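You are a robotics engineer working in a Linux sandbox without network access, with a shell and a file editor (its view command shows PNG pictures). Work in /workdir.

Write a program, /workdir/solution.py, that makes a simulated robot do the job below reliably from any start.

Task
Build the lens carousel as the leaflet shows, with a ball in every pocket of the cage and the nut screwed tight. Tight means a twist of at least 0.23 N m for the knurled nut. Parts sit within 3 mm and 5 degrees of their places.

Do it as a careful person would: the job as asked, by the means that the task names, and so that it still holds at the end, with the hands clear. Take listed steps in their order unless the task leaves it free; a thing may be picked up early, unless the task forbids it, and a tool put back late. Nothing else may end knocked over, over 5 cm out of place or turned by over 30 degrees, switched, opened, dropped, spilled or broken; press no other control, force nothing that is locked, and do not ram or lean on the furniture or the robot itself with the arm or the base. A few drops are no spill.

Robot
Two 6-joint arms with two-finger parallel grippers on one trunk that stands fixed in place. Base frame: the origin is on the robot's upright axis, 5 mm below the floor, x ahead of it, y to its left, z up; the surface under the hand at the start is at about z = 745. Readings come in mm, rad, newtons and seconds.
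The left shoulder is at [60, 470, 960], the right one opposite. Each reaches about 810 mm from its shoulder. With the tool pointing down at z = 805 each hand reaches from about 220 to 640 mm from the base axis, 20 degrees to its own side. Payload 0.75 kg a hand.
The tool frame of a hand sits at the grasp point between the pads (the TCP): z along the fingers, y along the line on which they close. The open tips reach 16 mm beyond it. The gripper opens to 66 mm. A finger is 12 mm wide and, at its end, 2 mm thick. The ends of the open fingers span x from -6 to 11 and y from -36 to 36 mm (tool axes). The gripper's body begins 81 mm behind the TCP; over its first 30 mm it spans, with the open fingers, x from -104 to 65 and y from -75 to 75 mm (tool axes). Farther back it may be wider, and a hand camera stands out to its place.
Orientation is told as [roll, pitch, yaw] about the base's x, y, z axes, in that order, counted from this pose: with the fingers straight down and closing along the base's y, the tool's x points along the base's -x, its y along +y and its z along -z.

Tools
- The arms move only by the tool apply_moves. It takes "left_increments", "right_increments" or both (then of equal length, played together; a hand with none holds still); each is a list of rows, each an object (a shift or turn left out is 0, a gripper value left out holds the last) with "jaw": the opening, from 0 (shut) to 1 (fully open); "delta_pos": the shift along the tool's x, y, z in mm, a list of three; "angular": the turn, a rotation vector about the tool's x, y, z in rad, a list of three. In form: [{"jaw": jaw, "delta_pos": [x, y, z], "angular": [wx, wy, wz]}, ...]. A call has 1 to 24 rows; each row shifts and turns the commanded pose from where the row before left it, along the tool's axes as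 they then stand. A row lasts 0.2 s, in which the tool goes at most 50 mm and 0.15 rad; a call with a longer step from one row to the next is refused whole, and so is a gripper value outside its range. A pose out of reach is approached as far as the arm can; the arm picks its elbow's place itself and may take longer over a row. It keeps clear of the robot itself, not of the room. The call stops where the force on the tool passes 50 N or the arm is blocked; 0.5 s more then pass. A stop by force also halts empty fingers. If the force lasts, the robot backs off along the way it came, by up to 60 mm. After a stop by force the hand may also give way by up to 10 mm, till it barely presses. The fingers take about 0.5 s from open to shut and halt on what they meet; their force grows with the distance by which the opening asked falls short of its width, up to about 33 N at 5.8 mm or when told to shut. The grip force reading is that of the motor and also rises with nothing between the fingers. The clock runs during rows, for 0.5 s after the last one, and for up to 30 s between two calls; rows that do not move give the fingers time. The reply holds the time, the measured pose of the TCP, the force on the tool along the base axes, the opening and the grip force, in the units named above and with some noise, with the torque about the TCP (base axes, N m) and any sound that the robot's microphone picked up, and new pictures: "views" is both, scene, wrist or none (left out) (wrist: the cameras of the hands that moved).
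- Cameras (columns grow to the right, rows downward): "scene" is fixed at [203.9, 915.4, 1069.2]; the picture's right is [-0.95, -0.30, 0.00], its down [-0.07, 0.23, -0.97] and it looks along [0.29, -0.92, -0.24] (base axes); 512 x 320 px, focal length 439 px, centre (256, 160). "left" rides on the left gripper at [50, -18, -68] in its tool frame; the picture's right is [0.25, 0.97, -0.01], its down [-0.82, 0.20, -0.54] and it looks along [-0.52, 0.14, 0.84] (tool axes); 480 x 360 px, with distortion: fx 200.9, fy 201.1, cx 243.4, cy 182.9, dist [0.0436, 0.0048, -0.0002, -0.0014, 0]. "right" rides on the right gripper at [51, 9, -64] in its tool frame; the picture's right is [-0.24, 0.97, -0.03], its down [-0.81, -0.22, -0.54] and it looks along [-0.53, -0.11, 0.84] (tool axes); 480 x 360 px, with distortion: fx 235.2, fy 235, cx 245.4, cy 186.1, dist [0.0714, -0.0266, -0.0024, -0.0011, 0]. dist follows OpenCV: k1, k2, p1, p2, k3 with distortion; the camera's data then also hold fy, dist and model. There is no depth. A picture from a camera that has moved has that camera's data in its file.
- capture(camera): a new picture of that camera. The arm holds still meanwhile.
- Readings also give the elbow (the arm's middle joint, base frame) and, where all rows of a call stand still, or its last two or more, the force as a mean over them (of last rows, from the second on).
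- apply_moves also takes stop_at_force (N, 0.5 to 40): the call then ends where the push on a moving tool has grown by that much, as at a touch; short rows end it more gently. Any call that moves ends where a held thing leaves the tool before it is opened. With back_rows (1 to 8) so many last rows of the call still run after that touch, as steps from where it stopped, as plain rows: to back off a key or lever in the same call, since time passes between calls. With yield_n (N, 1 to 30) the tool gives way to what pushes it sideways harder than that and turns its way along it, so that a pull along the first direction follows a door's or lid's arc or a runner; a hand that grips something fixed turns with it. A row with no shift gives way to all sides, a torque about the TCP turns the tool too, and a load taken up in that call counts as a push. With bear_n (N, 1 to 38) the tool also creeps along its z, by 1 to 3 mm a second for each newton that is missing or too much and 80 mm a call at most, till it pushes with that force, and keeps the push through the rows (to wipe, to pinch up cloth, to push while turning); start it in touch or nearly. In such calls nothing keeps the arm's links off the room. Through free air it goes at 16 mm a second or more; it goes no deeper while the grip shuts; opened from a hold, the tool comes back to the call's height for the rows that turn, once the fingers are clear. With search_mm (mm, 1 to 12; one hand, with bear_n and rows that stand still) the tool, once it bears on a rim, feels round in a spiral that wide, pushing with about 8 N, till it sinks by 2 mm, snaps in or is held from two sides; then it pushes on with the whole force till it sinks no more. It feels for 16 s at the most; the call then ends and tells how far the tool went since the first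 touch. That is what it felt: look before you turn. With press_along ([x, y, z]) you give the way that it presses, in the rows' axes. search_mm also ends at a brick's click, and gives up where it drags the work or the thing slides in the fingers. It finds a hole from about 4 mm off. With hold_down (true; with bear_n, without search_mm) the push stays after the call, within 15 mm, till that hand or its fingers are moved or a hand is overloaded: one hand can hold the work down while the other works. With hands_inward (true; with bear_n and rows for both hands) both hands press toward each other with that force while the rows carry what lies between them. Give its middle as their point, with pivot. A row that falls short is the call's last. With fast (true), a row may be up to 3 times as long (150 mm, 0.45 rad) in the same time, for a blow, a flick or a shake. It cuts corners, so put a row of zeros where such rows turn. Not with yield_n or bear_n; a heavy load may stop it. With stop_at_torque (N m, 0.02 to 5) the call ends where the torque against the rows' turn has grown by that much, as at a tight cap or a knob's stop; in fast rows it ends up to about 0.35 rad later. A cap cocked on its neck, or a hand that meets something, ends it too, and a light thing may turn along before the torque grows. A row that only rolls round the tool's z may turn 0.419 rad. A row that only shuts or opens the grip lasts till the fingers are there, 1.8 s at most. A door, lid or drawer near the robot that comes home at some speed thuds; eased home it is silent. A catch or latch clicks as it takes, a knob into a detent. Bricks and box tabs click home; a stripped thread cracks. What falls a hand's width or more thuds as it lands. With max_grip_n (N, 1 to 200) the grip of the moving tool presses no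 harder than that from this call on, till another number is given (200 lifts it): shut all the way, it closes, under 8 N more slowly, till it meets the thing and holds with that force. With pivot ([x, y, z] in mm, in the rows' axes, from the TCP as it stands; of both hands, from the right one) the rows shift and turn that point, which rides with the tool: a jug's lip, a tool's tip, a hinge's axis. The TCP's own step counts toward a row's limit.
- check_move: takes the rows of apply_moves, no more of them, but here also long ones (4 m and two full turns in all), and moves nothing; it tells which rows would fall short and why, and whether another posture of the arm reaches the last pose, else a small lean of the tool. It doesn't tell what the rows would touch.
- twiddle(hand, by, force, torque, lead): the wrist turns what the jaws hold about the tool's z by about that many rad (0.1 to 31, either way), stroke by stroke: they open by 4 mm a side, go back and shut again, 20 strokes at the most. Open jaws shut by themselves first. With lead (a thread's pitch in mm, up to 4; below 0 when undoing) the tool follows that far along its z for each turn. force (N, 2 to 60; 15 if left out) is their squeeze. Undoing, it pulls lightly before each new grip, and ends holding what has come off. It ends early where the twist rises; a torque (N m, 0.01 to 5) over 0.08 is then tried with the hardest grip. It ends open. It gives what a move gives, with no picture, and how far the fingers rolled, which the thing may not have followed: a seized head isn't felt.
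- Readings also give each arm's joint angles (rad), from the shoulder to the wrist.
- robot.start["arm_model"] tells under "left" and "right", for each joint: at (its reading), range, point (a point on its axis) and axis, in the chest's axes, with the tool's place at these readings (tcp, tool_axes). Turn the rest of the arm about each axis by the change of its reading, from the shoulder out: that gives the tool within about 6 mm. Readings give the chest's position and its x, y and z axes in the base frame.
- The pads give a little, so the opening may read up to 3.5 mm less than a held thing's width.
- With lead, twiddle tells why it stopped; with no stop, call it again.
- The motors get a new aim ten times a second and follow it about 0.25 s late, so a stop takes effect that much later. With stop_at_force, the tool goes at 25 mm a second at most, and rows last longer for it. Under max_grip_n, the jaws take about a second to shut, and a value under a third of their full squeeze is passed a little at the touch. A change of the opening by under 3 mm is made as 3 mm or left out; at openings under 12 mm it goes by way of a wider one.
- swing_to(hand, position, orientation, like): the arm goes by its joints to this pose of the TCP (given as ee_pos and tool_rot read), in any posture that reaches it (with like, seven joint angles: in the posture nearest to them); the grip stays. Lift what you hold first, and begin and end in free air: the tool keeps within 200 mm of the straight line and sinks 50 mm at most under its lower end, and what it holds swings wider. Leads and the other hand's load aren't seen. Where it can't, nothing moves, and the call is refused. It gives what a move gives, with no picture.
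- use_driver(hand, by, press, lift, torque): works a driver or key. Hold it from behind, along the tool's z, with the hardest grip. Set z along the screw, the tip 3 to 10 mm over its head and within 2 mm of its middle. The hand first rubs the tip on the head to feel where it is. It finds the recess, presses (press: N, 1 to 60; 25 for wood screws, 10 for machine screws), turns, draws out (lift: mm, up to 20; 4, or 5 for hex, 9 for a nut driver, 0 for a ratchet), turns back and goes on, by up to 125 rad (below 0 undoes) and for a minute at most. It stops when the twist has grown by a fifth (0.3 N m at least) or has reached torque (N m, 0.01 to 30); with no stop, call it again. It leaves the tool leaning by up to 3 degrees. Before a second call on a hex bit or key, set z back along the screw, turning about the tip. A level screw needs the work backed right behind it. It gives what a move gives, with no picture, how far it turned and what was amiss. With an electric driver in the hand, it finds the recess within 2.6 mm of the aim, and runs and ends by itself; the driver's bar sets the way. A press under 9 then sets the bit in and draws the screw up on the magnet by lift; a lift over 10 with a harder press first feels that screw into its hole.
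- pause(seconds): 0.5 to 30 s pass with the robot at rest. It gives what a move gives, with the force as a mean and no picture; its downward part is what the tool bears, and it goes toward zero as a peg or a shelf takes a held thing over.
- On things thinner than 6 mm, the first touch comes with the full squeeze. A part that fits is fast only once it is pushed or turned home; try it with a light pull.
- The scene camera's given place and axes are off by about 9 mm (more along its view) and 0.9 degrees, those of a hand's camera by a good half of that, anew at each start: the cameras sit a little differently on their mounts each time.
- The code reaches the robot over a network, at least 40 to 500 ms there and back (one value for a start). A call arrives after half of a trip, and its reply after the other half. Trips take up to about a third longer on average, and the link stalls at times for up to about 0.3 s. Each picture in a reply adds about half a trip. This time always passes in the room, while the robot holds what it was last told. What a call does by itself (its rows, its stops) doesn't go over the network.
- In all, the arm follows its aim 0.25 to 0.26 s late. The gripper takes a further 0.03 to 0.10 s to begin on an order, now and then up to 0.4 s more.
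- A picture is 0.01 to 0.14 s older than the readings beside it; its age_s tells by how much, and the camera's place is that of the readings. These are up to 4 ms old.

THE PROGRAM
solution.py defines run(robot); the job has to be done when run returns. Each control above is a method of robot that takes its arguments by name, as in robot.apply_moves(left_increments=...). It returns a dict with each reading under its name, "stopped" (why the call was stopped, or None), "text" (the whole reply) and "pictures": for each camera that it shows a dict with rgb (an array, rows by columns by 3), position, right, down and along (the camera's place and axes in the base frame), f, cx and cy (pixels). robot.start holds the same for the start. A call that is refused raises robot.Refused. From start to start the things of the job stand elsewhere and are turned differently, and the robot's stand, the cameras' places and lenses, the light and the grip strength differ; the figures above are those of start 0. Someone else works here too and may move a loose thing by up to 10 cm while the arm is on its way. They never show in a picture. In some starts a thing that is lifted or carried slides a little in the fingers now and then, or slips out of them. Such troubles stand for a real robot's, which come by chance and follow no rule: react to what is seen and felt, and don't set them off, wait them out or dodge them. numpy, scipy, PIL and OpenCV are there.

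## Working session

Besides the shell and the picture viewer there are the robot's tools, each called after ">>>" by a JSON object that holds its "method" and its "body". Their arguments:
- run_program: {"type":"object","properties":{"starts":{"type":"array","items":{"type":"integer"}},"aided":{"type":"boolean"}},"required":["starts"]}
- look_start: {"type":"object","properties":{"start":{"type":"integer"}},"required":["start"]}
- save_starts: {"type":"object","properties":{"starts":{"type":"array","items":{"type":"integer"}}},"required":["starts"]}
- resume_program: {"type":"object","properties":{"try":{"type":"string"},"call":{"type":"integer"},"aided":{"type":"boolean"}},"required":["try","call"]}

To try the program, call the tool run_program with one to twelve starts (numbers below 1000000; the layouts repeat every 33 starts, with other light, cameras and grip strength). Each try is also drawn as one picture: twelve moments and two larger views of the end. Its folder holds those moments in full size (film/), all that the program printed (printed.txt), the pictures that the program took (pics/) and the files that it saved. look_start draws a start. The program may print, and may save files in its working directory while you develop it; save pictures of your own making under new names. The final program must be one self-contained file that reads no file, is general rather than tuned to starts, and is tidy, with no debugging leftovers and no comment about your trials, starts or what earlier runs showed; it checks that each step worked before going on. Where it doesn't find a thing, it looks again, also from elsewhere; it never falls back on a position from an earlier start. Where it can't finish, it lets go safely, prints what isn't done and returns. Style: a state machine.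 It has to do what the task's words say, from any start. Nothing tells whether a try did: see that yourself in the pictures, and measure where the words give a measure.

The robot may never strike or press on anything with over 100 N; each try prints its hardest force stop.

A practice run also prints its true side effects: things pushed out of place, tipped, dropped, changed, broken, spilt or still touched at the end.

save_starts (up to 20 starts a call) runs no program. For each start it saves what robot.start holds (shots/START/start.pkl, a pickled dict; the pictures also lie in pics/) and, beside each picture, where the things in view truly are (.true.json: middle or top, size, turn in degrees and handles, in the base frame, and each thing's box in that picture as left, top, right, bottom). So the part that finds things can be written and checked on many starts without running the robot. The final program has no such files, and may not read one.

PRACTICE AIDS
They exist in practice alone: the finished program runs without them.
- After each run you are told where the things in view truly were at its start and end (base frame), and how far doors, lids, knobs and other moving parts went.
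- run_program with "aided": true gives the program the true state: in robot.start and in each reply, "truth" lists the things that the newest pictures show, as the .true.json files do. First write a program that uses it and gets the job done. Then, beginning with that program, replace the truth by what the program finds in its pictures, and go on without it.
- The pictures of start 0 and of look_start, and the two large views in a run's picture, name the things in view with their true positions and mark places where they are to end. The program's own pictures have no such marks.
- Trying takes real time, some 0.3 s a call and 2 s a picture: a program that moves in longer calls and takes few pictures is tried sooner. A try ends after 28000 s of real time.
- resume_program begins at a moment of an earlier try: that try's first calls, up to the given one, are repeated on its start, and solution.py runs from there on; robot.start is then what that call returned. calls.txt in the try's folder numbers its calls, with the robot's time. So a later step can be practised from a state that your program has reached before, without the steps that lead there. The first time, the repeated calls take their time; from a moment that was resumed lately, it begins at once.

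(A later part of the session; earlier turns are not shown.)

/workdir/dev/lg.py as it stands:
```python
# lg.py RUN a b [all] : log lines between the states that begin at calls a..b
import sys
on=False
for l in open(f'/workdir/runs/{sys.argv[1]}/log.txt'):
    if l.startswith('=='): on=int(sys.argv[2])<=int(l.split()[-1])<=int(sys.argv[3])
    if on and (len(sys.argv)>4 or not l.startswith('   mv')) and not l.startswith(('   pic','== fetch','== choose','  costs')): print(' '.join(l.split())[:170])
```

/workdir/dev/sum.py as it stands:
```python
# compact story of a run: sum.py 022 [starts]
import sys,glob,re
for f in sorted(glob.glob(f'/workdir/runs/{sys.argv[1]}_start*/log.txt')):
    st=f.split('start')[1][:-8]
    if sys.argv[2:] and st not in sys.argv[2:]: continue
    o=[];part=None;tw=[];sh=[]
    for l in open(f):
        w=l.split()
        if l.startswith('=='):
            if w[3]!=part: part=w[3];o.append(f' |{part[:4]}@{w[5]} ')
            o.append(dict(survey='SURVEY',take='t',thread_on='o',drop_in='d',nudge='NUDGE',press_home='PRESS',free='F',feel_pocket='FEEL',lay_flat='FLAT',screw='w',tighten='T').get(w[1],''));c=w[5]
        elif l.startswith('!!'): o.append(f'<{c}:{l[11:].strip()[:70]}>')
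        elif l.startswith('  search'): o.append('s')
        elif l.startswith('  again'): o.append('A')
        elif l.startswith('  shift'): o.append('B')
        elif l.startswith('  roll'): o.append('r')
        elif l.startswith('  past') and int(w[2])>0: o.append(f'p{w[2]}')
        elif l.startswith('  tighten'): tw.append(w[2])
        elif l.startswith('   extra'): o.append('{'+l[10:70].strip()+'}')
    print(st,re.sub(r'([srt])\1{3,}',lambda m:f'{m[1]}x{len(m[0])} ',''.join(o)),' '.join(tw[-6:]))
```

```bash
cd /workdir && python dev/sum.py 037 && ls runs | tail -15 && wc -l src/*.py
```

```text
135  |None@1 SURVEY |race@38 Bto |bush@95 top1 |cage@124 to |ball@165 tdtdtdtdtdtdtdtdsx10 td |disc@449 to |plat@485 to |wash@527 to |nut@562 to |[]@593 wwrx7 wT 0.21 0.41
136  |None@1 SURVEY |race@38 Bto |bush@92 top1 |cage@119 to |ball@159 tdtdtdtdtdtdtdssstdsx6 td |disc@449 to |plat@486 to |wash@526 top1 |nut@556 to |[]@586 wwrx8 wT 0.35 0.42 0.38 0.42 0.44 0.41
137  |None@1 SURVEY |race@38 BtoFNUDGE |bush@118 to |cage@156 to |ball@196 tdtdtdtdtdtdtdtdssstd |disc@435 to |plat@474 to |wash@511 top1 |nut@545 top1 |[]@576 wwrx7 wT 0.14 0.15 0.21 0.3 0.34 0.42
138  |None@1 SURVEY |race@38 Bto |bush@99 top1 |cage@130 top1p1 |ball@176 tdtdtdtdtdtdtdtdtd |disc@423 to |plat@462 to |wash@496 top5 |nut@534 top1 |[]@565 wwrx6 wT 0.36 0.35 0.33 0.4 0.39 0.44
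139  |None@1 SURVEY |race@38 Bto |bush@98 to |cage@127 to |ball@165 tdtdtdtdtdtdtdtdtd |disc@403 to |plat@440 to |wash@477 to |nut@509 top1 |[]@544 wwrx7 wT 0.09 0.18 0.3 0.36 0.3 0.47
140  |None@1 SURVEY |race@38 Bto |bush@95 ssto |cage@149 top1 |ball@191 tdtdtdtdtdtdtdtdtd |disc@431 top15 |plat@484 to |wash@521 tsto |nut@557 to |[]@597 wrx8 wT 0.22 0.3 0.35 0.4 0.42 0.43
155  |None@1 SURVEY |race@38 B<43:stopped in row 17 (left hand): the held thing left the tool; the comma>to<83:stopped in row 6 (right hand): the held thing left the tool; the comma>stoFNUDGE |bush@148 to |cage@181 to |ball@220 tdtdtdtdtdtdtdtdsx8 td |disc@509 to |plat@552 to |wash@588 top1 |nut@620 to |[]@650 wwrx7 wT 0.28 0.32 0.4 0.36 0.39 0.43
196  |None@1 SURVEY |race@38 Bto |bush@100 to<111:stopped in row 2 (right hand): the held thing left the tool; the comma>sx18 SURVEYsx30 SURVEYsx39 SURVEYsx45 SURVEYsx45  
229  |None@1 SURVEY |race@38 Bto<74:stopped in row 6 (right hand): the held thing left the tool; the comma>BstoFNUDGE |bush@155 to |cage@192 top1 |ball@234 tdtdtdtdtdtdtdtdsstsx4 tsx4 td |disc@524 to |plat@564 to |wash@601 to |nut@632 tFLATtop1 |[]@683 wwrx7 wT 0.41 0.41 0.43 0.4 0.41 0.42
262  |None@1 SURVEY |race@38 Bto |bush@95 top1 |cage@129 to |ball@166 tdtdtdtdtdtdtdtdssstd |disc@413 to |plat@451 to |wash@487 top1 |nut@521 tFLATtop2 |[]@571 wwrx7 wT 0.13 0.34 0.44 0.36 0.4 0.44
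036_start132
036_start133
036_start134
036_start158
036_start163
037_start135
037_start136
037_start137
037_start138
037_start139
037_start140
037_start155
037_start196
037_start229
037_start262
   329 src/a_arm.py
   212 src/b_cam.py
   416 src/c_parts.py
   245 src/d_scene.py
   243 src/e_hand.py
   516 src/f_job.py
    28 src/x_body.py
     5 src/x_k.py
    10 src/x_survey.py
  2004 total
```

```bash
cd /workdir && cat src/e_hand.py src/f_job.py
```

```text
# ---------------------------------------------------------------- hands

@dataclass(frozen=True)
class Grip:
    """How a part is held, at nominal size."""
    width: float  # of what is between the pads
    height: float  # of the fingertips' lowest corner over the part's foot
    room: float  # how much wider the jaws open to take it
    aside: float = 0.0  # how far from its axis it is taken


GRIPS = {BASE: Grip(8, 34, 22), RACE: Grip(22.5, 1, 18, 44.7), BUSH: Grip(16, 22, 16), CAGE: Grip(28, 5.5, 16),
         BALL: Grip(16, 4.2, 9), DISC: Grip(28, 3.5, 16), PLATTER: Grip(45, 13.5, 16), WASHER: Grip(28, -2.5, 13),
         NUT: Grip(32, 4, 12)}
HEAVY = (RACE, DISC, PLATTER)
LEANS = 0.08 * np.r_[0:11, -2:-9:-2]


def hold_pose(part, heading, lean, side=1):
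    """The hand's pose when it holds the part."""
    grip = GRIPS[part.kind]
    slant = turn(np.cross(UP, part.axes[:, 2]))
    offset = part.size * np.array([0, side * grip.aside, grip.height]) + [7 * np.sin(lean), 0, 5.6 * abs(np.sin(lean))]
    return part.foot + slant @ turn(heading * UP) @ offset, slant @ attitude(heading, lean)


def jaw_opening(part):
    return GRIPS[part.kind].width * part.size + GRIPS[part.kind].room


class Hand:
    """An arm with its camera and its load, moving among the things of the scene."""

    def __init__(self, robot, side):
        self.arm = Arm(robot, side)
        self.camera = Camera(self.arm)
        self.scene = None
        self.load = None  # the part that is held, placed in the fingertips' frame
        self.source = None  # while it can be put back: that part as it lay, and the hand's axes when it took it
        self.lifting_reach = 535.0  # of the wrist; beyond it the shoulder may be too weak for a wide part

    def carried(self, pose=None):
        tip, axes = pose or self.arm.pose()
        return replace(self.load, foot=tip + axes @ self.load.foot, axes=axes @ self.load.axes)

    def note_load(self, part):
        tip, axes = self.arm.pose()
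        self.load = replace(part, foot=(part.foot - tip) @ axes, axes=axes.T @ part.axes)

    def clearance(self, obstacles, pose, opening, loaded=True):
        """How far the fingers, the gripper's body, the camera and the load stay from the obstacles."""
        tip, axes = pose
        points = (obstacles - tip) @ axes
        x, y, depth = points[:, 0], abs(points[:, 1]), -points[:, 2]
        fingers = [-depth, depth - 95, x - np.minimum(5.6 + 0.3 * depth, 24), -x - np.minimum(4 + 0.5 * depth, 35),
                   y - opening / 2 - np.minimum(2.2 + 0.45 * depth, 27.5), opening / 2 + 0.09 * depth - y]
        body = [92 - depth, abs(x) - 38, y - 75]
        handle = [112 - depth, x, -135 - x, y - 45]
        gaps = [np.max(box, 0).min() for box in (fingers, body, handle)]
        gaps.append(np.linalg.norm(points - (self.camera.place - TIP), axis=1).min() - 16)
        gaps.append(tip[2] + ((HULL[HULL[:, 2] < -50] - TIP) @ axes[2]).min() - self.scene.table - 20)
        if self.load and loaded:
            gaps.append(self.carried(pose).distance(obstacles).min())
        return min(gaps)

    def stance(self, part, leans, sides=(1,), lift=30.0, stack=True, drawbacks=None):
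        """The best way for this hand to hold a part where it is: cost, heading, lean and side."""
        obstacles = self.scene.obstacles(part, stack)
        obstacles = obstacles[np.argsort(flat(obstacles - part.foot) - obstacles[:, 2])[:1200]]
        outward = bearing(part.foot - self.arm.shoulder)
        best = np.inf, outward, leans[0], sides[0]
        for lean, side, swing in lattice(leans, sides, sorted(np.linspace(-2.6, 2.6, 27), key=abs)):
            cost = lean ** 2 + 0.02 * swing ** 2 + 0.1 * (abs(swing) > 1.7)
            if cost >= best[0]:
                continue
            tip, axes = pose = hold_pose(part, outward + swing, lean, side)
            if self.arm.reaches(tip + lift * UP, axes) and self.arm.reaches(tip, axes):
                cost += 0.02 * max(0, 6 - self.clearance(obstacles, pose, jaw_opening(part), False)) ** 2
                if part.kind in HEAVY:
                    cost += 0.0004 * max(0, flat(self.arm.wrist(*pose)) - self.lifting_reach) ** 2
                best = min(best, (cost + (drawbacks(pose) if drawbacks else 0), outward + swing, lean, side))
        return best

    def travel(self, tip, axes, step=45.0):
        """Up, over and down, at the lowest height at which hand and load clear everything."""
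        arm, obstacles = self.arm, self.scene.obstacles()
        start, start_axes = arm.pose()
        floor = self.scene.table + (42 if BUSH in self.scene.stack else 68)
        floor += start[2] - self.carried().foot[2] if self.load else 0
        for height in np.arange(max(min(start[2], tip[2]), floor), self.scene.table + 330, 12):
            first, last = (arm.within_reach(at_height(point, max(height, point[2])), turned)
                           for point, turned in ((start, start_axes), (tip, axes)))
            path = arm.path(arm.solve(*first), last, 18)
            if path and all(arm.crowding(q) < 3 and self.clearance(obstacles, arm.pose(q), arm.opening) > 13
                            for q in path):
                break
        else:
            raise Trouble(f"the {arm.side} hand finds no clear way")
        if first[0][2] > start[2] + 3:
            arm.move(*first, step=min(step, 18) if self.load else step)
        arm.move(*last, step=step)
        if last[0][2] > tip[2] + 3:
            arm.move(*arm.within_reach(tip, axes), step=25)

    def park(self):
        """Out of the other hand's way, facing the base."""
        tip = np.array([280, 500 * self.arm.sign, self.scene.table + 230])
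        axes = attitude(bearing(self.scene.base.foot - tip))
        if np.linalg.norm(self.arm.tip - tip) > 40 or np.linalg.norm(self.arm.pose()[1] - axes) > 0.5:
            self.travel(tip, axes)
            self.arm.set_jaw(FULL_OPENING)

    def study(self, point, distance, swing=0.0, spread=30.0):
        """Two close views of a place, from as steeply above as the arm allows."""
        arm, obstacles, views = self.arm, self.scene.obstacles(), []
        heading = bearing(point - arm.shoulder) + swing
        axes = attitude(heading, np.arcsin(np.clip((flat(point - arm.shoulder) - WRIST_REACH - 40) / 300, 0, 0.7)))
        side = np.sign((arm.tip - point) @ axes[:, 1] + 1e-6)
        if arm.tip[2] < self.scene.table + 95 and self.clearance(obstacles, arm.pose(), FULL_OPENING) < 8:
            self.rise(100)
        arm.set_jaw(FULL_OPENING)
        for aside in (spread * side, -spread * side):
            tip = point + axes @ ([0.45 * distance, aside, -distance] - (self.camera.place - TIP) * [1, 0, 1])
            while self.clearance(obstacles, arm.within_reach(tip, axes), arm.opening) < 14:
                tip += 4 * (UP - direction(heading))
            self.travel(*arm.within_reach(tip, axes))
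            views.append(self.camera.look())
        return views

    def study_stack(self):
        return self.study(self.scene.base.world(30 * UP), 165)

    def rise(self, height):
        """Straight up to this height over the table."""
        tip, axes = self.arm.tip, self.arm.goal[1]
        if tip[2] < self.scene.table + height:
            self.arm.move(*self.arm.within_reach(at_height(tip, self.scene.table + height), axes), step=15)

    def drawbacks(self, part, views, swing):
        """A cost for poses: what shows under the fingertips, and after a failed try, keeping to the old heading."""
        top = TopView(views, part.foot - 80, part.foot + 80, 0.8)
        edges = np.hypot(*top.plane(part.foot[2] + 5)[1]) * (not part.kind.wide)
        reach = jaw_opening(part) / 2 + np.arange(-1, 6.0)
        soles = lattice(np.arange(-7, 9.0), np.r_[-reach, reach], [0])
        favoured = direction(bearing(part.foot - self.arm.shoulder) + 2 * swing)
        return lambda pose: (0.5 * sample(edges, top.pixels(pose[0] + soles @ pose[1].T)).mean()
                             + abs(swing) * (favoured @ pose[1][:, 1]) ** 2)

    def close_on(self, part, tip, axes):
        """Lowers the open fingers round a part and shuts them."""
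        arm = self.arm
        above = np.clip(part.foot[2] + part.size * part.kind.height - hold_pose(part, 0, 0)[0][2], 0, 25) + 5
        arm.set_jaw(jaw_opening(part))
        self.travel(tip + (above + 12) * UP, axes)
        arm.settle(tip + above * UP)
        if arm.descend(tip) > 4.5:
            raise Trouble(f"the fingers do not get down beside the {part.kind.name}")
        arm.set_jaw(0)
        log('  grip', part.kind.name, arm.opening - GRIPS[part.kind].width * part.size, 'e', arm.tip - tip)  #D

    def holds(self, part):
        return -5.5 < self.arm.opening - GRIPS[part.kind].width * part.size < 2

    def check_grip(self, part):
        if not self.holds(part):
            raise Trouble(f"the {part.kind.name} is not in the fingers")

    def pick(self, part, tip, axes):
        self.close_on(part, tip, axes)
        self.check_grip(part)
        self.note_load(part)
        self.load.foot[1] = (part.foot - tip) @ axes[:, 1]  # the jaws have centred it
        self.source = part, axes
        self.scene.loose.remove(part)
        opening = self.arm.opening
        self.arm.move(*self.arm.within_reach(tip + 30 * UP, axes), step=10)
        if part.kind is BALL and self.arm.reading("force")[2] < -4.6 and abs(self.arm.opening - opening) > 0.05:
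            raise Trouble("the board comes up with the ball")
        self.check_load()

    def check_load(self):
        """Measures how the load sits in the fingers; returns the view."""
        self.check_grip(self.load)
        view, guess = self.camera.look(), self.carried()

        def near(start):
            return fit(start, [view], shift=2, rise=1.5, tilt=0.05 * (guess.kind is not BALL),
                       reaches=(12, 8, 5, 3, 2, 1.5) if guess.kind.wide else (6, 4, 2, 1.5))

        part = near(guess)
        if part.score < 0.35 and guess.kind is not BALL:
            slides = lattice(np.arange(-7, 7.1, 0.7), [0], np.arange(-3, 6.1, 1.5)) @ self.arm.pose()[1].T
            part = max(part, near(snap(guess, [view], slides)), key=lambda part: part.score)
        log('  load', part.kind.name, (part.foot - guess.foot) @ self.arm.pose()[1], 'at', (part.foot - self.arm.tip) @ self.arm.pose()[1], 'tilt', np.degrees(part.tilt), 'score', part.score, part.foot, truth(part.kind.name)[:1])  #D
        if part.score > 0.25:
            self.note_load(part)
        return view

    def pose_for(self, foot, axes=None):
        """The pose that brings the load's foot to a place; a tilted load is set upright."""
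        if axes is None:
            axes = self.arm.goal[1]
        elif self.load.kind is not BALL:
            axes = turn(np.cross(axes @ self.load.axes[:, 2], UP)) @ axes
        return foot - axes @ self.load.foot, axes

    def let_go(self, wider=7.0):
        """Opens the jaws a little and draws the hand up."""
        self.load = None
        self.arm.set_jaw(self.arm.opening + wider + 2)
        self.rise(100)

    def put_back(self):
        """Sets the load down where it was taken."""
        arm, (part, axes) = self.arm, self.source
        if flat(self.carried().foot - part.foot) > 40:
            self.travel(*self.pose_for(part.foot + 30 * UP, axes), step=20)
            arm.settle(self.pose_for(part.foot + 10 * UP)[0])
        arm.move(*self.pose_for(part.foot, axes), step=6, learn=0, press=2)
        self.scene.loose.append(self.carried())
        self.let_go()

    def feel_past(self, gate, spacing, steps=24):
        """Lowers the load past a rim; if it lands on it, slides it round in a spiral till it sinks."""
        turns = np.sqrt(np.arange(steps))
        press = flat(gate - self.arm.shoulder) / 55
        self.arm.move(*self.pose_for(gate - 6 * UP), step=5, learn=0)
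        for offset in 0.55 * spacing * turns[:, None] * direction(3.6 * turns):
            self.check_grip(self.load)
            if self.carried().foot[2] < gate[2] - 3:
                log('  past', self.load.kind.name, round((flat(offset) / 0.55 / spacing) ** 2), (self.carried().foot - gate) @ turn(bearing(-self.arm.goal[1][:, 0]) * UP), truth(self.load.kind.name), truth('base'))  #D
                return True
            self.arm.move(*self.pose_for(gate + offset), step=6, learn=SIDEWAYS_ONLY / 2, press=press)
        return False

    def lower(self, height):
        """Lowers the load along the spindle, to the given height or till it is held up."""
        while True:
            foot = self.carried().foot
            level = max(height, foot[2] - 14)
            self.arm.move(*self.pose_for(at_height(foot, level)), step=7, learn=SIDEWAYS_ONLY)
            if level == height or self.carried().foot[2] > level + 4.5:
                return
# ---------------------------------------------------------------- the job

# Where the left hand takes its survey pictures: x, y, z, heading and lean. The right one mirrors them.
SURVEY = np.array([(270, 130, 980, -0.3, 0.0), (350, 30, 950, -0.8, 0.1), (440, 140, 930, -0.4, 0.1),
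                   (260, 240, 920, -0.5, 0.0), (400, 280, 990, 0.3, 0.0), (470, 330, 925, -0.5, 0.15),
                   (270, 380, 950, 0.1, 0.0), (450, 480, 930, 0.4, 0.0), (300, 520, 960, -0.3, 0.0)])
SPINDLE_TOP, BUSH_TOP, BOSS_TOP = BASE.height, SEATS[BUSH] + BUSH.height, SEATS[BUSH]
# The rims that each part has to pass on its way down, and the height at which it is let go.
GATES = {RACE: ([BOSS_TOP], None), BUSH: ([SPINDLE_TOP], 25), CAGE: ([SPINDLE_TOP, BUSH_TOP], 24.5),
         DISC: ([SPINDLE_TOP, BUSH_TOP], 39), PLATTER: ([SPINDLE_TOP, BUSH_TOP], 41),
         WASHER: ([SPINDLE_TOP], 72), NUT: ([SPINDLE_TOP], None)}
ON_BUSH = CAGE, DISC, PLATTER
PITCH = 1.25
SNUG, TIGHT = 0.1, 0.23  # N m
MOST_TROUBLES, MOST_SURVEYS, MOST_SLIDES, MOST_NUDGES, MOST_STEPS = 25, 5, 6, 4, 400
FAILED_MEASUREMENTS = (ArithmeticError, LookupError, ValueError, cv2.error)  # as when a view shows too little


class Assembly:
    """The state machine: each state does one step and returns the state that follows."""

    def __init__(self, robot):
        self.robot = robot
        self.hands = [Hand(robot, "right"), Hand(robot, "left")]
        self.hand, self.scene = self.hands[0], None
        self.part = self.plan = None  # the part in work and how it is held
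        self.hint = None  # where the part that is wanted next was last known to be
        self.searched, self.taken = [], []  # the spots where it has been sought, and the parts as they were picked up
        self.doubt = None  # a pocket that has to be felt
        self.watched = None  # the base as the parked hand last saw it
        self.surveys = self.slides = self.nudges = self.troubles = 0
        self.last_trouble = None
        self.snug = self.tight = False

    def run(self):
        state, steps = self.survey, 0
        while state and self.troubles < MOST_TROUBLES and steps < MOST_STEPS:
< truncated lines 281-469 >
... takes a part so that it can also set it down: cost, heading, lean and side."""
        scene = self.scene
        if part.kind is BALL:
            take = hand.stance(part, LEANS, drawbacks=drawbacks)
            return (take[0] + self.best_pocket(hand)[0], *take[1:])
        best = np.inf, 0, 0, 1
        for lean, side in lattice(LEANS, (1, -1) if part.kind is RACE else (1,)):
            if 2 * lean ** 2 < best[0]:
                take = hand.stance(part, [lean], [side], drawbacks=drawbacks)
                give = hand.stance(scene.seat(part.kind), [lean], [side], 110 - SEATS[part.kind], stack=False)
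                best = min(best, (take[0] + give[0], *take[1:]))
        return best

    def best_pocket(self, hand):
        """The empty pocket that is farthest from the hand: cost, heading, lean and side, and the seat."""
        seats = [seat for seat, filled in zip(self.scene.ball_seats(), self.scene.filled) if not filled]
        seat = max(seats, key=lambda seat: flat(seat.foot - hand.arm.shoulder))
        return (*hand.stance(seat.moved(9 * UP), LEANS), seat)

    def choose(self):
        """Picks the next part and the hand for it."""
        kind = self.scene.missing[0]
        leads = [part for part in self.scene.loose if part.kind is kind]
        if not leads:
            return self.search
        self.part = min(leads, key=self.scene.tries)
        costs = [self.route(hand, self.part)[0] - 0.03 * (hand is self.hand) for hand in self.hands]
        log('  costs', costs)  #D
        if min(costs) == np.inf or self.scene.tries(self.part) >= MOST_TRIES:
            self.scene.loose.remove(self.part)
            self.scene.tried.append(self.part)
            return self.choose
        if self.hands[np.argmin(costs)] is not self.hand:
            self.use(self.hands[np.argmin(costs)])
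            return self.sight_base
        return self.sight_base if kind in ON_BUSH else self.take

    def sight_base(self):
        """Measures the base anew with the hand that is to set the part on it."""
        before = self.scene.base.foot
        found = self.scene.locate_stack(self.hand.study_stack())
        if self.part.kind in ON_BUSH:
            self.watched = self.scene.measure_stack([self.other.camera.look()], upright=0.5)
        return self.take if found and flat(self.scene.base.foot - before) < 12 else self.inspect

    def search(self):
        """Looks closely for the next part at the likeliest spot that has not been searched yet."""
        scene, kind = self.scene, self.scene.missing[0]
        company = [part.foot for part in scene.loose + self.taken if (part.kind in (BALL, PLATTER)) == (kind is BALL)]
        hint = np.mean(company or [scene.base.foot], 0) if self.hint is None else self.hint
        spots = at_height(hint, scene.table + 9) + lattice(np.arange(-550, 551, 110), np.arange(-1120, 1121, 140), [0])
        for spot in sorted(spots, key=lambda spot: flat(spot - hint)):
            spans = [flat(spot - hand.arm.shoulder) - 100 * (hand is self.hand) for hand in self.hands]
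            if (scene.on_table(spot) > 0 and min(spans) < 700 and flat(spot - hint) < 150 + 200 * self.surveys
                    and all(flat(spot - other) > 50 for other in self.searched)):
                self.searched.append(spot)
                self.use(self.hands[np.argmin(spans)])
                scene.loose += scene.find_near(kind, self.hand.study(spot, 175), spot)
                log('  search', spot, [(p.foot.round().tolist(), round(p.score, 2)) for p in scene.loose if p.kind is kind], truth('l ball' if kind is BALL else kind.name)[-3:])  #D
                return self.choose
        return self.survey

    def search_from(self, hint):
        """Has the next search begin anew, at a given place or among the other parts."""
        self.hint, self.searched = hint, []

    def take(self):
        """Looks closely at the next part and picks it up."""
        scene, hand, lead = self.scene, self.hand, self.part
        swing = (0.0, 0.5, -0.5)[scene.tries(lead)]
        scene.tried.append(lead)
        middle, distance, others = lead.kind.height / 2 * UP, 115 + 0.6 * lead.kind.radius, scene.near(lead)
        views = hand.study(lead.world(middle), distance, swing)
        part = pin_down(lead, views, others)
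        if part.kind is BALL and plausible(part) and not seen_twice(part, views, others):
            log('  again', part.foot, part.score)  #D
            views += hand.study(part.world(middle), distance, swing, spread=10)
            part = pin_down(part, views, others)
        log('  close', part.kind.name, part.foot, 'd', part.foot - lead.foot, np.degrees(part.tilt), part.score, 'lead', lead.score, sorted(truth('l ball' if part.kind is BALL else part.kind.name), key=lambda t: flat(t[:3] - part.foot))[:1])  #D
        scene.loose.remove(lead)
        if not plausible(part, 0.8 if swing and part.kind is not BALL else 1.0) or scene.pocketed(part):
            if plausible(lead, 1.5 if lead.kind is BALL else 1.1) and not self.searched:
                self.search_from(lead.foot)
            return self.choose
        scene.loose.insert(0, part)
        cost, *self.plan = self.route(hand, part, hand.drawbacks(part, views, swing))
        log('  plan', cost, np.array(self.plan) * 100)  #D
        if cost == np.inf:
            raise Trouble(f"the {part.kind.name} is out of reach")
        self.search_from(part.foot)
        # The race is held by its upper edge so that it can enter the boss; if that has failed, it is taken deeper.
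        deeper = 2.0 * (part.kind is RACE and sum(other.kind is RACE for other in scene.tried) > 1)
        tip, axes = hold_pose(part, *self.plan)
        hand.pick(part, tip - deeper * UP, axes)
        self.taken.append(part)
        if part.kind is NUT and part.tilt > 0.4:
            return self.lay_flat
        return self.drop_in if part.kind is BALL else self.thread_on

    def lay_flat(self):
        """Sets a nut that leaned steeply on a board down beside it, where it can be taken squarely."""
        hand, leaning = self.hand, self.taken[-1]
        foot = at_height(leaning.foot + 28 * direction(bearing(leaning.axes[:, 2])), self.scene.table + 2)
        nut = Part(NUT, foot, leaning.size)
        cost, heading, lean, _ = hand.stance(nut, [self.plan[1]])
        if cost == np.inf or self.scene.on_table(foot) < NUT.radius:
            log('  no room', cost, self.scene.on_table(foot))  #D
            return self.thread_on
        hand.source = nut, attitude(heading, lean)
        hand.travel(*hand.pose_for(foot + 20 * UP, hand.source[1]), step=20)
        hand.put_back()
        return self.choose

    def bring(self, foot, axes, step):
        """Carries the load to a place over the base; returns the view there, or None if the base has moved away."""
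        scene, hand, before = self.scene, self.hand, self.scene.base.foot
        hand.travel(*hand.pose_for(foot, axes), step=step)
        view = hand.check_load()
        if hand.load.kind in ON_BUSH:
            # These hide the base from their own hand, but the other one sees whether it has moved.
            seen = scene.measure_stack([self.other.camera.look()], [hand.carried()], upright=0.5)
            if seen and self.watched and flat(seen.foot - self.watched.foot) > 5:
                scene.base, self.watched = scene.base.moved(at_height(seen.foot - self.watched.foot, 0)), seen
        elif not scene.locate_stack([view], [hand.carried()], upright=0.5):
            raise Trouble("the base is not to be seen")
        return view if flat(scene.base.foot - before) < 12 else None

    def drop_in(self):
        """Sets the ball into an empty pocket."""
        scene, hand = self.scene, self.hand
        _, heading, lean, _, seat = self.best_pocket(hand)
        view = self.bring(seat.foot + 32 * UP, attitude(heading, lean), 16)
        if not view:
            return self.drop_in
        scene.read_cage([view], [hand.carried()])
        index = np.argmin([flat(other.foot - seat.foot) + 999 * filled
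                           for other, filled in zip(scene.ball_seats(), scene.filled)])
        tip = hand.pose_for(scene.ball_seats()[index].foot)[0]
        tip[2] = scene.table + scene.size * (SEATS[CAGE] + CAGE.tubes[0][3]) + 2 + 5.6 * abs(np.sin(lean))
        hand.arm.settle(tip + 8 * UP)
        if hand.arm.descend(tip) > 5:
            raise Trouble("the ball does not go into its pocket")
        hand.check_grip(hand.load)
        hand.let_go(5)
        scene.note_pocket(index, 1.0, True)
        self.search_from(None)
        return self.inspect

    def thread_on(self):
        """Brings the part over the spindle and feels it down to its seat."""
        scene, hand, kind = self.scene, self.hand, self.hand.load.kind
        (_, lean, side), (gates, release) = self.plan, GATES[kind]
        for _ in range(3):
            heading = hand.stance(scene.seat(kind), [lean], [side], 110 - SEATS[kind], stack=False)[1]
            if self.bring(scene.seat(kind, SPINDLE_TOP + 20).foot, attitude(heading, lean), 25):
                hand.arm.move(*hand.pose_for(scene.seat(kind, SPINDLE_TOP + 12).foot, attitude(heading, lean)))
                if all(self.pass_gate(scene.seat(kind, height).foot) for height in gates):
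                    break
        else:
            raise Trouble(f"the {kind.name} does not go on")
        hand.source = None  # lifting it now might draw the bush out with it
        if release:
            hand.lower(scene.seat(kind, release).foot[2])
            log('  lowered', hand.carried().foot - scene.seat(kind).foot)  #D
        self.search_from(scene.base.foot)
        if kind is RACE:
            hand.load = None
            hand.arm.set_jaw(hand.arm.opening + 5)
            hand.arm.move(hand.arm.tip + 2 * UP, learn=0)
        hand.let_go(12 if kind is RACE else 7)
        return self.inspect

    def pass_gate(self, gate):
        """Gets the load's bore over a rim of the carousel."""
        hand, arm, kind = self.hand, self.hand.arm, self.hand.load.kind
        if kind is NUT:
            # It sinks so little that the spindle's height has to be known by touch.
            beside = min(gate + np.outer([7, -7], arm.goal[1][:, 1]), key=lambda point: flat(point - arm.shoulder))
            arm.settle(hand.pose_for(beside + 5 * UP)[0])
            arm.move(*hand.pose_for(beside), step=5, learn=0, press=8)
            log('  touch', hand.carried().foot - gate)  #D
            gate = at_height(gate, hand.carried().foot[2])
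            arm.move(*hand.pose_for(at_height(beside, gate[2] + 8)), learn=0)
        arm.settle(hand.pose_for(gate + 5 * UP)[0], 1.0, 2.5)
        if kind is RACE:
            # The inner finger lands on the boss, so the race can only be rubbed into its lead-in.
            hand.feel_past(gate, 1.5, 4)
            arm.move(*hand.pose_for(gate), learn=0, press=flat(gate - arm.shoulder) / 55)
            return True
        return hand.feel_past(gate, 2.2 if kind.wide else 1.5)

    def reach_nut(self):
        """Lowers the upright hand round the nut on the spindle."""
        hand, arm = self.hand, self.hand.arm
        tip, axes = hold_pose(self.part, bearing(self.part.foot - arm.shoulder), 0)
        arm.set_jaw(jaw_opening(self.part))
        hand.travel(tip + 25 * UP, axes)
        arm.settle(tip + 16 * UP, 2.5, 4)
        arm.move(tip, step=10, learn=SIDEWAYS_ONLY)

    def grip_nut(self):
        """Takes the nut anew with the wrist rolled back, ready for a stroke."""
        arm = self.hand.arm
        if arm.bend.any():
            arm.relax()
        arm.set_jaw(jaw_opening(self.part))
        arm.roll_back()
        tip, axes = hold_pose(self.part, bearing(-arm.pose()[1][:, 0]), 0)
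        arm.goal = tip + TIP[0] * axes[:, 0], axes
        arm.settle(arm.goal[0], 1.2, 2.0)
        arm.set_jaw(0)
        self.hand.check_grip(self.part)

    def stroke(self):
        """Turns the nut by nearly a full turn; True if it gets snug on the way."""
        arm = self.hand.arm
        self.grip_nut()
        arm.move(arm.tip, learn=0, press=3)
        try:
            arm.roll(5.7, 0.24, stop_at_torque=2 * SNUG)
            snug = arm.reading("ft_torque")[2] > SNUG and arm.feel("ft_torque", 3) > SNUG
        except Trouble:
            snug = True
        log('  roll', arm.q[5], arm.reading("ft_torque")[2], arm.tip, arm.reading("force"))  #D
        tip, axes = arm.pose()
        height = max(self.part.foot[2] - 0.9 * PITCH, self.scene.seat(NUT).foot[2])
        self.part = replace(self.part, foot=at_height(tip - TIP[0] * axes[:, 0], height))
        return snug

    def screw(self):
        """Runs the nut down, stroke by stroke, until it is snug."""
        if self.hand is not self.nearest:
            return self.change_hands
        arm = self.hand.arm
        self.reach_nut()
        if self.snug and self.part.foot[2] < self.scene.seat(NUT).foot[2] + 5:
            return self.tighten
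        if self.snug:
            # It binds high on the thread, so it is undone a little before the next strokes.
            self.snug = False
            arm.set_jaw(0)
            arm.roll(-2.4)
            raise Trouble("the nut binds on the thread")
        self.snug = any(self.stroke() for _ in range(12))
        arm.set_jaw(jaw_opening(self.part))
        self.hand.rise(100)
        arm.note_roll()
        return self.inspect

    def tighten(self):
        """Turns the nut tight while pressing on it, so that the base does not turn along."""
        arm, self.snug = self.hand.arm, False
        for push, margin in ((18, 0.12), (25, 0.12), (30, 0.06)):
            self.grip_nut()
            rest, tip = arm.feel("force", 3), arm.tip
            for press in range(8, 70, 6):
                arm.move(tip, learn=0, press=press)
                if arm.feel("force", 1) - rest > push:
                    break
            for _ in range(25):
                arm.roll(0.025)
                twist = arm.feel("ft_torque", 1)
                log('  tighten', arm.q[5] * 100, twist, arm.tip, arm.reading('force'))  #D
                if twist > TIGHT + margin and arm.feel("ft_torque", 5) > TIGHT + margin:
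                    self.tight = True
                    return None
        raise Trouble("the nut does not get tight")

    def recover(self):
        """Frees the hand: what it still holds goes back to where it lay."""
        hand = self.hand
        if not (hand.load and hand.source and hand.holds(hand.load)):
            return self.release()
        if hand.load.kind in HEAVY:
            hand.lifting_reach -= 25
        hand.put_back()
        return self.inspect

    def release(self):
        """Lets go where the hand is and draws it clear."""
        hand = self.hand
        if hand.load:
            self.search_from(hand.carried().foot)
        if hand.arm.bend.any():
            hand.arm.relax()
        hand.let_go(10)
        return self.inspect


def run(robot):
    Assembly(robot).run()
```

```bash
cd /workdir && sed -n 36,230p src/f_job.py
```

```text
        state, steps = self.survey, 0
        while state and self.troubles < MOST_TROUBLES and steps < MOST_STEPS:
            log('==', state.__name__, self.hand.arm.side, self.scene and self.scene.missing[:1] and self.scene.missing[0].name, self.hand.arm.reply['time'], len(_CALLS))  #D
            state, steps = self.attempt(state), steps + 1
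        if self.scene:
            self.attempt(self.recover)
            for hand in self.hands:
                self.attempt(hand.park)
        self.report()

    def attempt(self, state):
        try:
            return state()
        except (Trouble, self.robot.Refused, *FAILED_MEASUREMENTS) as trouble:
            log('!! TROUBLE', trouble, '' if isinstance(trouble, Trouble) else 'BUG ' + __import__('traceback').format_exc())  #D
            self.troubles, self.last_trouble = self.troubles + 1, trouble
            if not self.scene:
                return self.survey
            return self.release if state == self.recover else self.recover

    def report(self):
        undone = [f"the {kind.name} is not in place" for kind in (self.scene.missing if self.scene else SEATS)]
        undone += ["the nut is not tight"] * (not self.tight)
        print("Not done: " + "; ".join(undone) if undone else "The carousel is built and the nut is tight.")
        if undone and self.last_trouble:
            print(f"The last trouble was: {self.last_trouble}")

    @property
    def other(self):
        return self.hands[self.hand is self.hands[0]]

    @property
    def nearest(self):
        """The hand that stands nearest to the base; in a close call, the one in use."""
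        foot = self.scene.base.foot
        return min(self.hands, key=lambda hand: flat(foot - hand.arm.shoulder) - 15 * (hand is self.hand))

    def use(self, hand):
        self.hands[hand is self.hands[0]].park()
        self.hand = hand

    def survey(self):
        """Looks over the whole table with both hands, each time from a little elsewhere."""
        shifted = SURVEY + np.random.default_rng(self.surveys).uniform(-1, 1, SURVEY.shape) * [20, 25, 10, 0.2, 0]
        self.surveys += 1
        if self.surveys > MOST_SURVEYS:
            return None
        views = []
        if not self.scene:
            self.hands[1].arm.move(SURVEY[-1, :3], attitude(0.0))
        for hand in self.hands:
            if self.scene:
                self.use(hand)
            hand.arm.set_jaw(FULL_OPENING)
            for x, y, z, heading, lean in shifted[::-hand.arm.sign]:
                go = hand.travel if self.scene else hand.arm.move
                go(np.array([x, y * hand.arm.sign, z]), attitude(heading * hand.arm.sign, lean))
                views.append(hand.camera.look())
            if self.surveys == 1:
                hand.camera.fit_mount(views[-len(SURVEY):])
        for view in views:
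            view.update()
        if not self.scene:
            spots = calibrate([hand.arm for hand in self.hands], views)
            for hand in self.hands:
                hand.camera.fit_cast(views, leaflet_points(spots, TABLE_HEIGHTS.mean()))
            self.scene = self.hands[0].scene = self.hands[1].scene = Scene(TopView(views, *TABLE_AREA, 1.6), spots)
            log('  base', self.scene.base.foot, self.scene.size * 170, truth('base'))  #D
        elif not self.scene.find_stack(TopView(views, *TABLE_AREA, 1.6)):
            return self.survey
        self.scene.find_loose(self.scene.top)
        self.search_from(self.hint)
        return self.change_hands

    def change_hands(self):
        """Goes on with the hand that is nearest to the base."""
        self.use(self.nearest)
        return self.inspect

    def awkwardness(self, spots, allowance=0.0):
        """How much the hands would have to lean to work at these spots; the nut needs one upright."""
        excess = np.array([flat(spots - hand.arm.shoulder - hand.arm.error[6:]) for hand in self.hands])
        excess -= WRIST_REACH + allowance
        return (np.clip(excess / 216 - 0.05, 0, None) ** 2).sum(0) + 0.02 * np.clip(excess.min(0) + 40, 0, None)

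    def fetch_base(self):
        """Slides the base over bare table if it stands too far from the hands."""
        scene, base = self.scene, self.scene.base
        shifts = lattice(*[np.arange(-160, 161, 5.0)] * 2, [0])
        room = sample(scene.room, scene.top.pixels(base.foot + np.linspace(0, 1, 20)[:, None, None] * shifts))
        shifts = shifts[room.min(0) >= min(BASE.radius * scene.size + 9, room[0, 0] - 1)]
        costs = self.awkwardness(base.foot + shifts) + 0.0003 * flat(shifts)
        if costs.min() > self.awkwardness(base.foot, 12) - 0.04 or self.slides == MOST_SLIDES:
            return self.choose if scene.missing else self.screw
        if self.hand is not self.nearest:
            return self.change_hands
        self.slides += 1
        hand, arm, shift = self.hand, self.hand.arm, shifts[costs.argmin()]
        log('  shift', shift, [flat(base.foot + shift - h.arm.shoulder).round() for h in self.hands])  #D
        handle = [part for part in scene.built() if part.kind in (BASE, BUSH, DISC, PLATTER)][-1]
        tip, axes = hold_pose(handle, *hand.stance(handle, LEANS, lift=70, stack=False)[1:])
        hand.close_on(handle, tip, axes)
        hand.check_grip(handle)
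        arm.move(*arm.within_reach(tip + shift, axes), step=10, learn=0, slack=60)
        if flat(arm.tip - arm.goal[0]) > 12:
            arm.move(at_height(1.7 * arm.goal[0] - 0.7 * arm.tip, tip[2]), step=10, learn=0, slack=60)
            arm.relax()
        scene.base = base.moved(at_height(arm.tip - tip, 0))
        hand.let_go(14)
        return self.inspect

    def inspect(self):
        """Looks closely at the carousel: where it stands and whether the next part is seated on it."""
        scene, before, views = self.scene, self.scene.base.foot, self.hand.study_stack()
        if NUT in scene.stack:
            scene.stack.remove(NUT)
        kind = scene.missing[0]
        expected = kind is not BALL and all(part.kind is not kind for part in scene.loose)
        if not scene.locate_stack(views, [scene.seat(kind)] * expected):
            return self.survey
        if flat(scene.base.foot - before) > 25:
            return self.inspect
        if kind is BALL:
            self.doubt = scene.doubtful_pocket(views)
            if self.doubt:
                return self.feel_pocket if self.hand is self.nearest else self.change_hands
        else:
            self.part = scene.seated(kind, views)
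        if scene.filled.all() if kind is BALL else self.part:
            scene.stack.append(kind)
            scene.loose = [part for part in scene.loose if part.kind is not kind]
            self.search_from(None)
            if kind is CAGE:
                scene.read_cage(views)
        elif expected and self.hand is not self.nearest:
            return self.change_hands
        elif expected:
            self.part = scene.hanging(kind, views)
            if plausible(self.part):
                return self.free
        return self.fetch_base

    def free(self):
        """Decides what to do about a part that hangs above its seat; at last it is taken off again."""
        kind = self.part.kind
        wedged = kind in ON_BUSH and self.part.foot[2] < self.scene.seat(kind, BUSH_TOP - 4).foot[2]
        if self.nudges < MOST_NUDGES and (wedged or kind is RACE):
            self.nudges += 1
            return self.press_home if wedged else self.nudge
        self.nudges = 0
        self.scene.loose.append(self.part)
        return self.fetch_base

    def press_home(self):
        """Pushes a part that is wedged on the bush down with the open fingertips."""
        hand, seat = self.hand, self.scene.seat(self.part.kind)
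        tip, axes = hold_pose(seat, *hand.stance(seat, LEANS, lift=70, stack=False)[1:])
        hand.arm.set_jaw(62 * self.scene.size)
        hand.travel(tip + (self.part.foot[2] - seat.foot[2] + 20) * UP, axes)
        hand.arm.settle(hand.arm.goal[0], 2.5, 4)
        hand.arm.move(tip - 2 * UP, step=6, learn=0, press=6, slack=60)
        hand.rise(100)
        return self.inspect

    def feel_pocket(self):
        """Shuts the fingers over a pocket to learn whether it holds a ball."""
        hand, (index, seen) = self.hand, self.doubt
        ball = self.scene.ball_seats()[index].moved(3.5 * UP)
        hand.close_on(ball, *hold_pose(ball, *hand.stance(ball.moved(6 * UP), LEANS)[1:]))
        self.scene.note_pocket(index, seen, hand.arm.opening > 5)
        hand.let_go(8)
        return self.inspect

    def nudge(self):
        """Pushes a race that hangs on the boss toward the middle, so that it drops."""
        scene, hand = self.scene, self.hand
        outward = direction(bearing(self.part.foot - scene.base.foot))
        rim = scene.base.foot + scene.size * (RACE.radius * outward + 13.3 * UP)
        ends = [Part(BALL, rim + way * outward, 1.0) for way in (flat(self.part.foot - scene.base.foot) + 12, -5)]
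        plan = hand.stance(max(ends, key=lambda end: flat(end.foot - hand.arm.shoulder)), LEANS, stack=False)[1:]
        (start, axes), (finish, _) = (hold_pose(end, *plan) for end in ends)
        hand.arm.set_jaw(0)
        hand.travel(start + 20 * UP, axes)
        hand.arm.descend(start)
        hand.arm.move(finish, step=4, learn=0)
        hand.arm.move(start, step=10, learn=0)
        hand.rise(100)
        return self.inspect

    def route(self, hand, part, drawbacks=None):
        """How a hand best takes a part so that it can also set it down: cost, heading, lean and side."""
        scene = self.scene
        if part.kind is BALL:
            take = hand.stance(part, LEANS, drawbacks=drawbacks)
            return (take[0] + self.best_pocket(hand)[0], *take[1:])
```

```bash
cd /workdir && python dev/lg.py 037_start196 98 125; ls runs/037_start196 | head; ls runs/037_start196/pics | sed -n 30,60p
```

```text
== take right bush 155.0 100
close bush [ 390.3 -132.9 757.9] d [-1.2 0.2 -0.2] 0.0 0.86 lead 0.62 []
plan 0.33 [ 79.5 32. 100. ]
grip bush -1.2 e [-0. 0.1 -1.2]
load bush [ 0.5 0.1 -0.2] at [ 9.4 0.1 19.5] tilt 1.11 score 0.76 [ 389.1 -133.3 788.2] []
== thread_on right bush 168.0 111
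stop right stopped in row 2 (right hand): the held thing left the tool; the commanded pose is now the measured one
!! TROUBLE stopped in row 2 (right hand): the held thing left the tool; the commanded pose is now the measured one
== recover right bush 169.3 112
== inspect right bush 171.0 114
stack [314.2 120.3 752.6] moved [-0.1 -0. 0.3] 0.84 []
seat? bush [-1.8 1.7 3.4] 0.0 0.05 0.0 []
== change_hands right bush 177.8 119
== inspect left bush 109.7 120
stack [314.1 117.7 751.3] moved [-0.1 -2.6 -1.3] 0.78 []
seat? bush [-1.3 -1.6 1.3] 0.0 0.03 0.0 []
stuck? [(array([-10., 9., 50.]), 0.01), (array([-7., 7., 34.]), 0.09), (array([-7., 7., 25.]), 0.01), (array([-7., 8., 14.]), 0.01), (array([-7., 8., 11.]), 0.01)]
== search left bush 188.3 124
search [ 388.6 -132. 760.3] [] []
calls.txt
film
film.png
log.pkl
log.txt
pics
printed.txt
solution.py
031_left.png
033_left.json
033_left.png
036_left.json
036_left.png
038_left.json
038_left.png
041_left.json
041_left.png
043_left.json
043_left.png
045_left.json
045_left.png
050_left.json
050_left.png
052_left.json
052_left.png
070_left.json
070_left.png
073_left.json
073_left.png
077_right.json
077_right.png
080_right.json
080_right.png
082_right.json
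082_right.png
084_right.json
084_right.png
094_right.json
094_right.png
```

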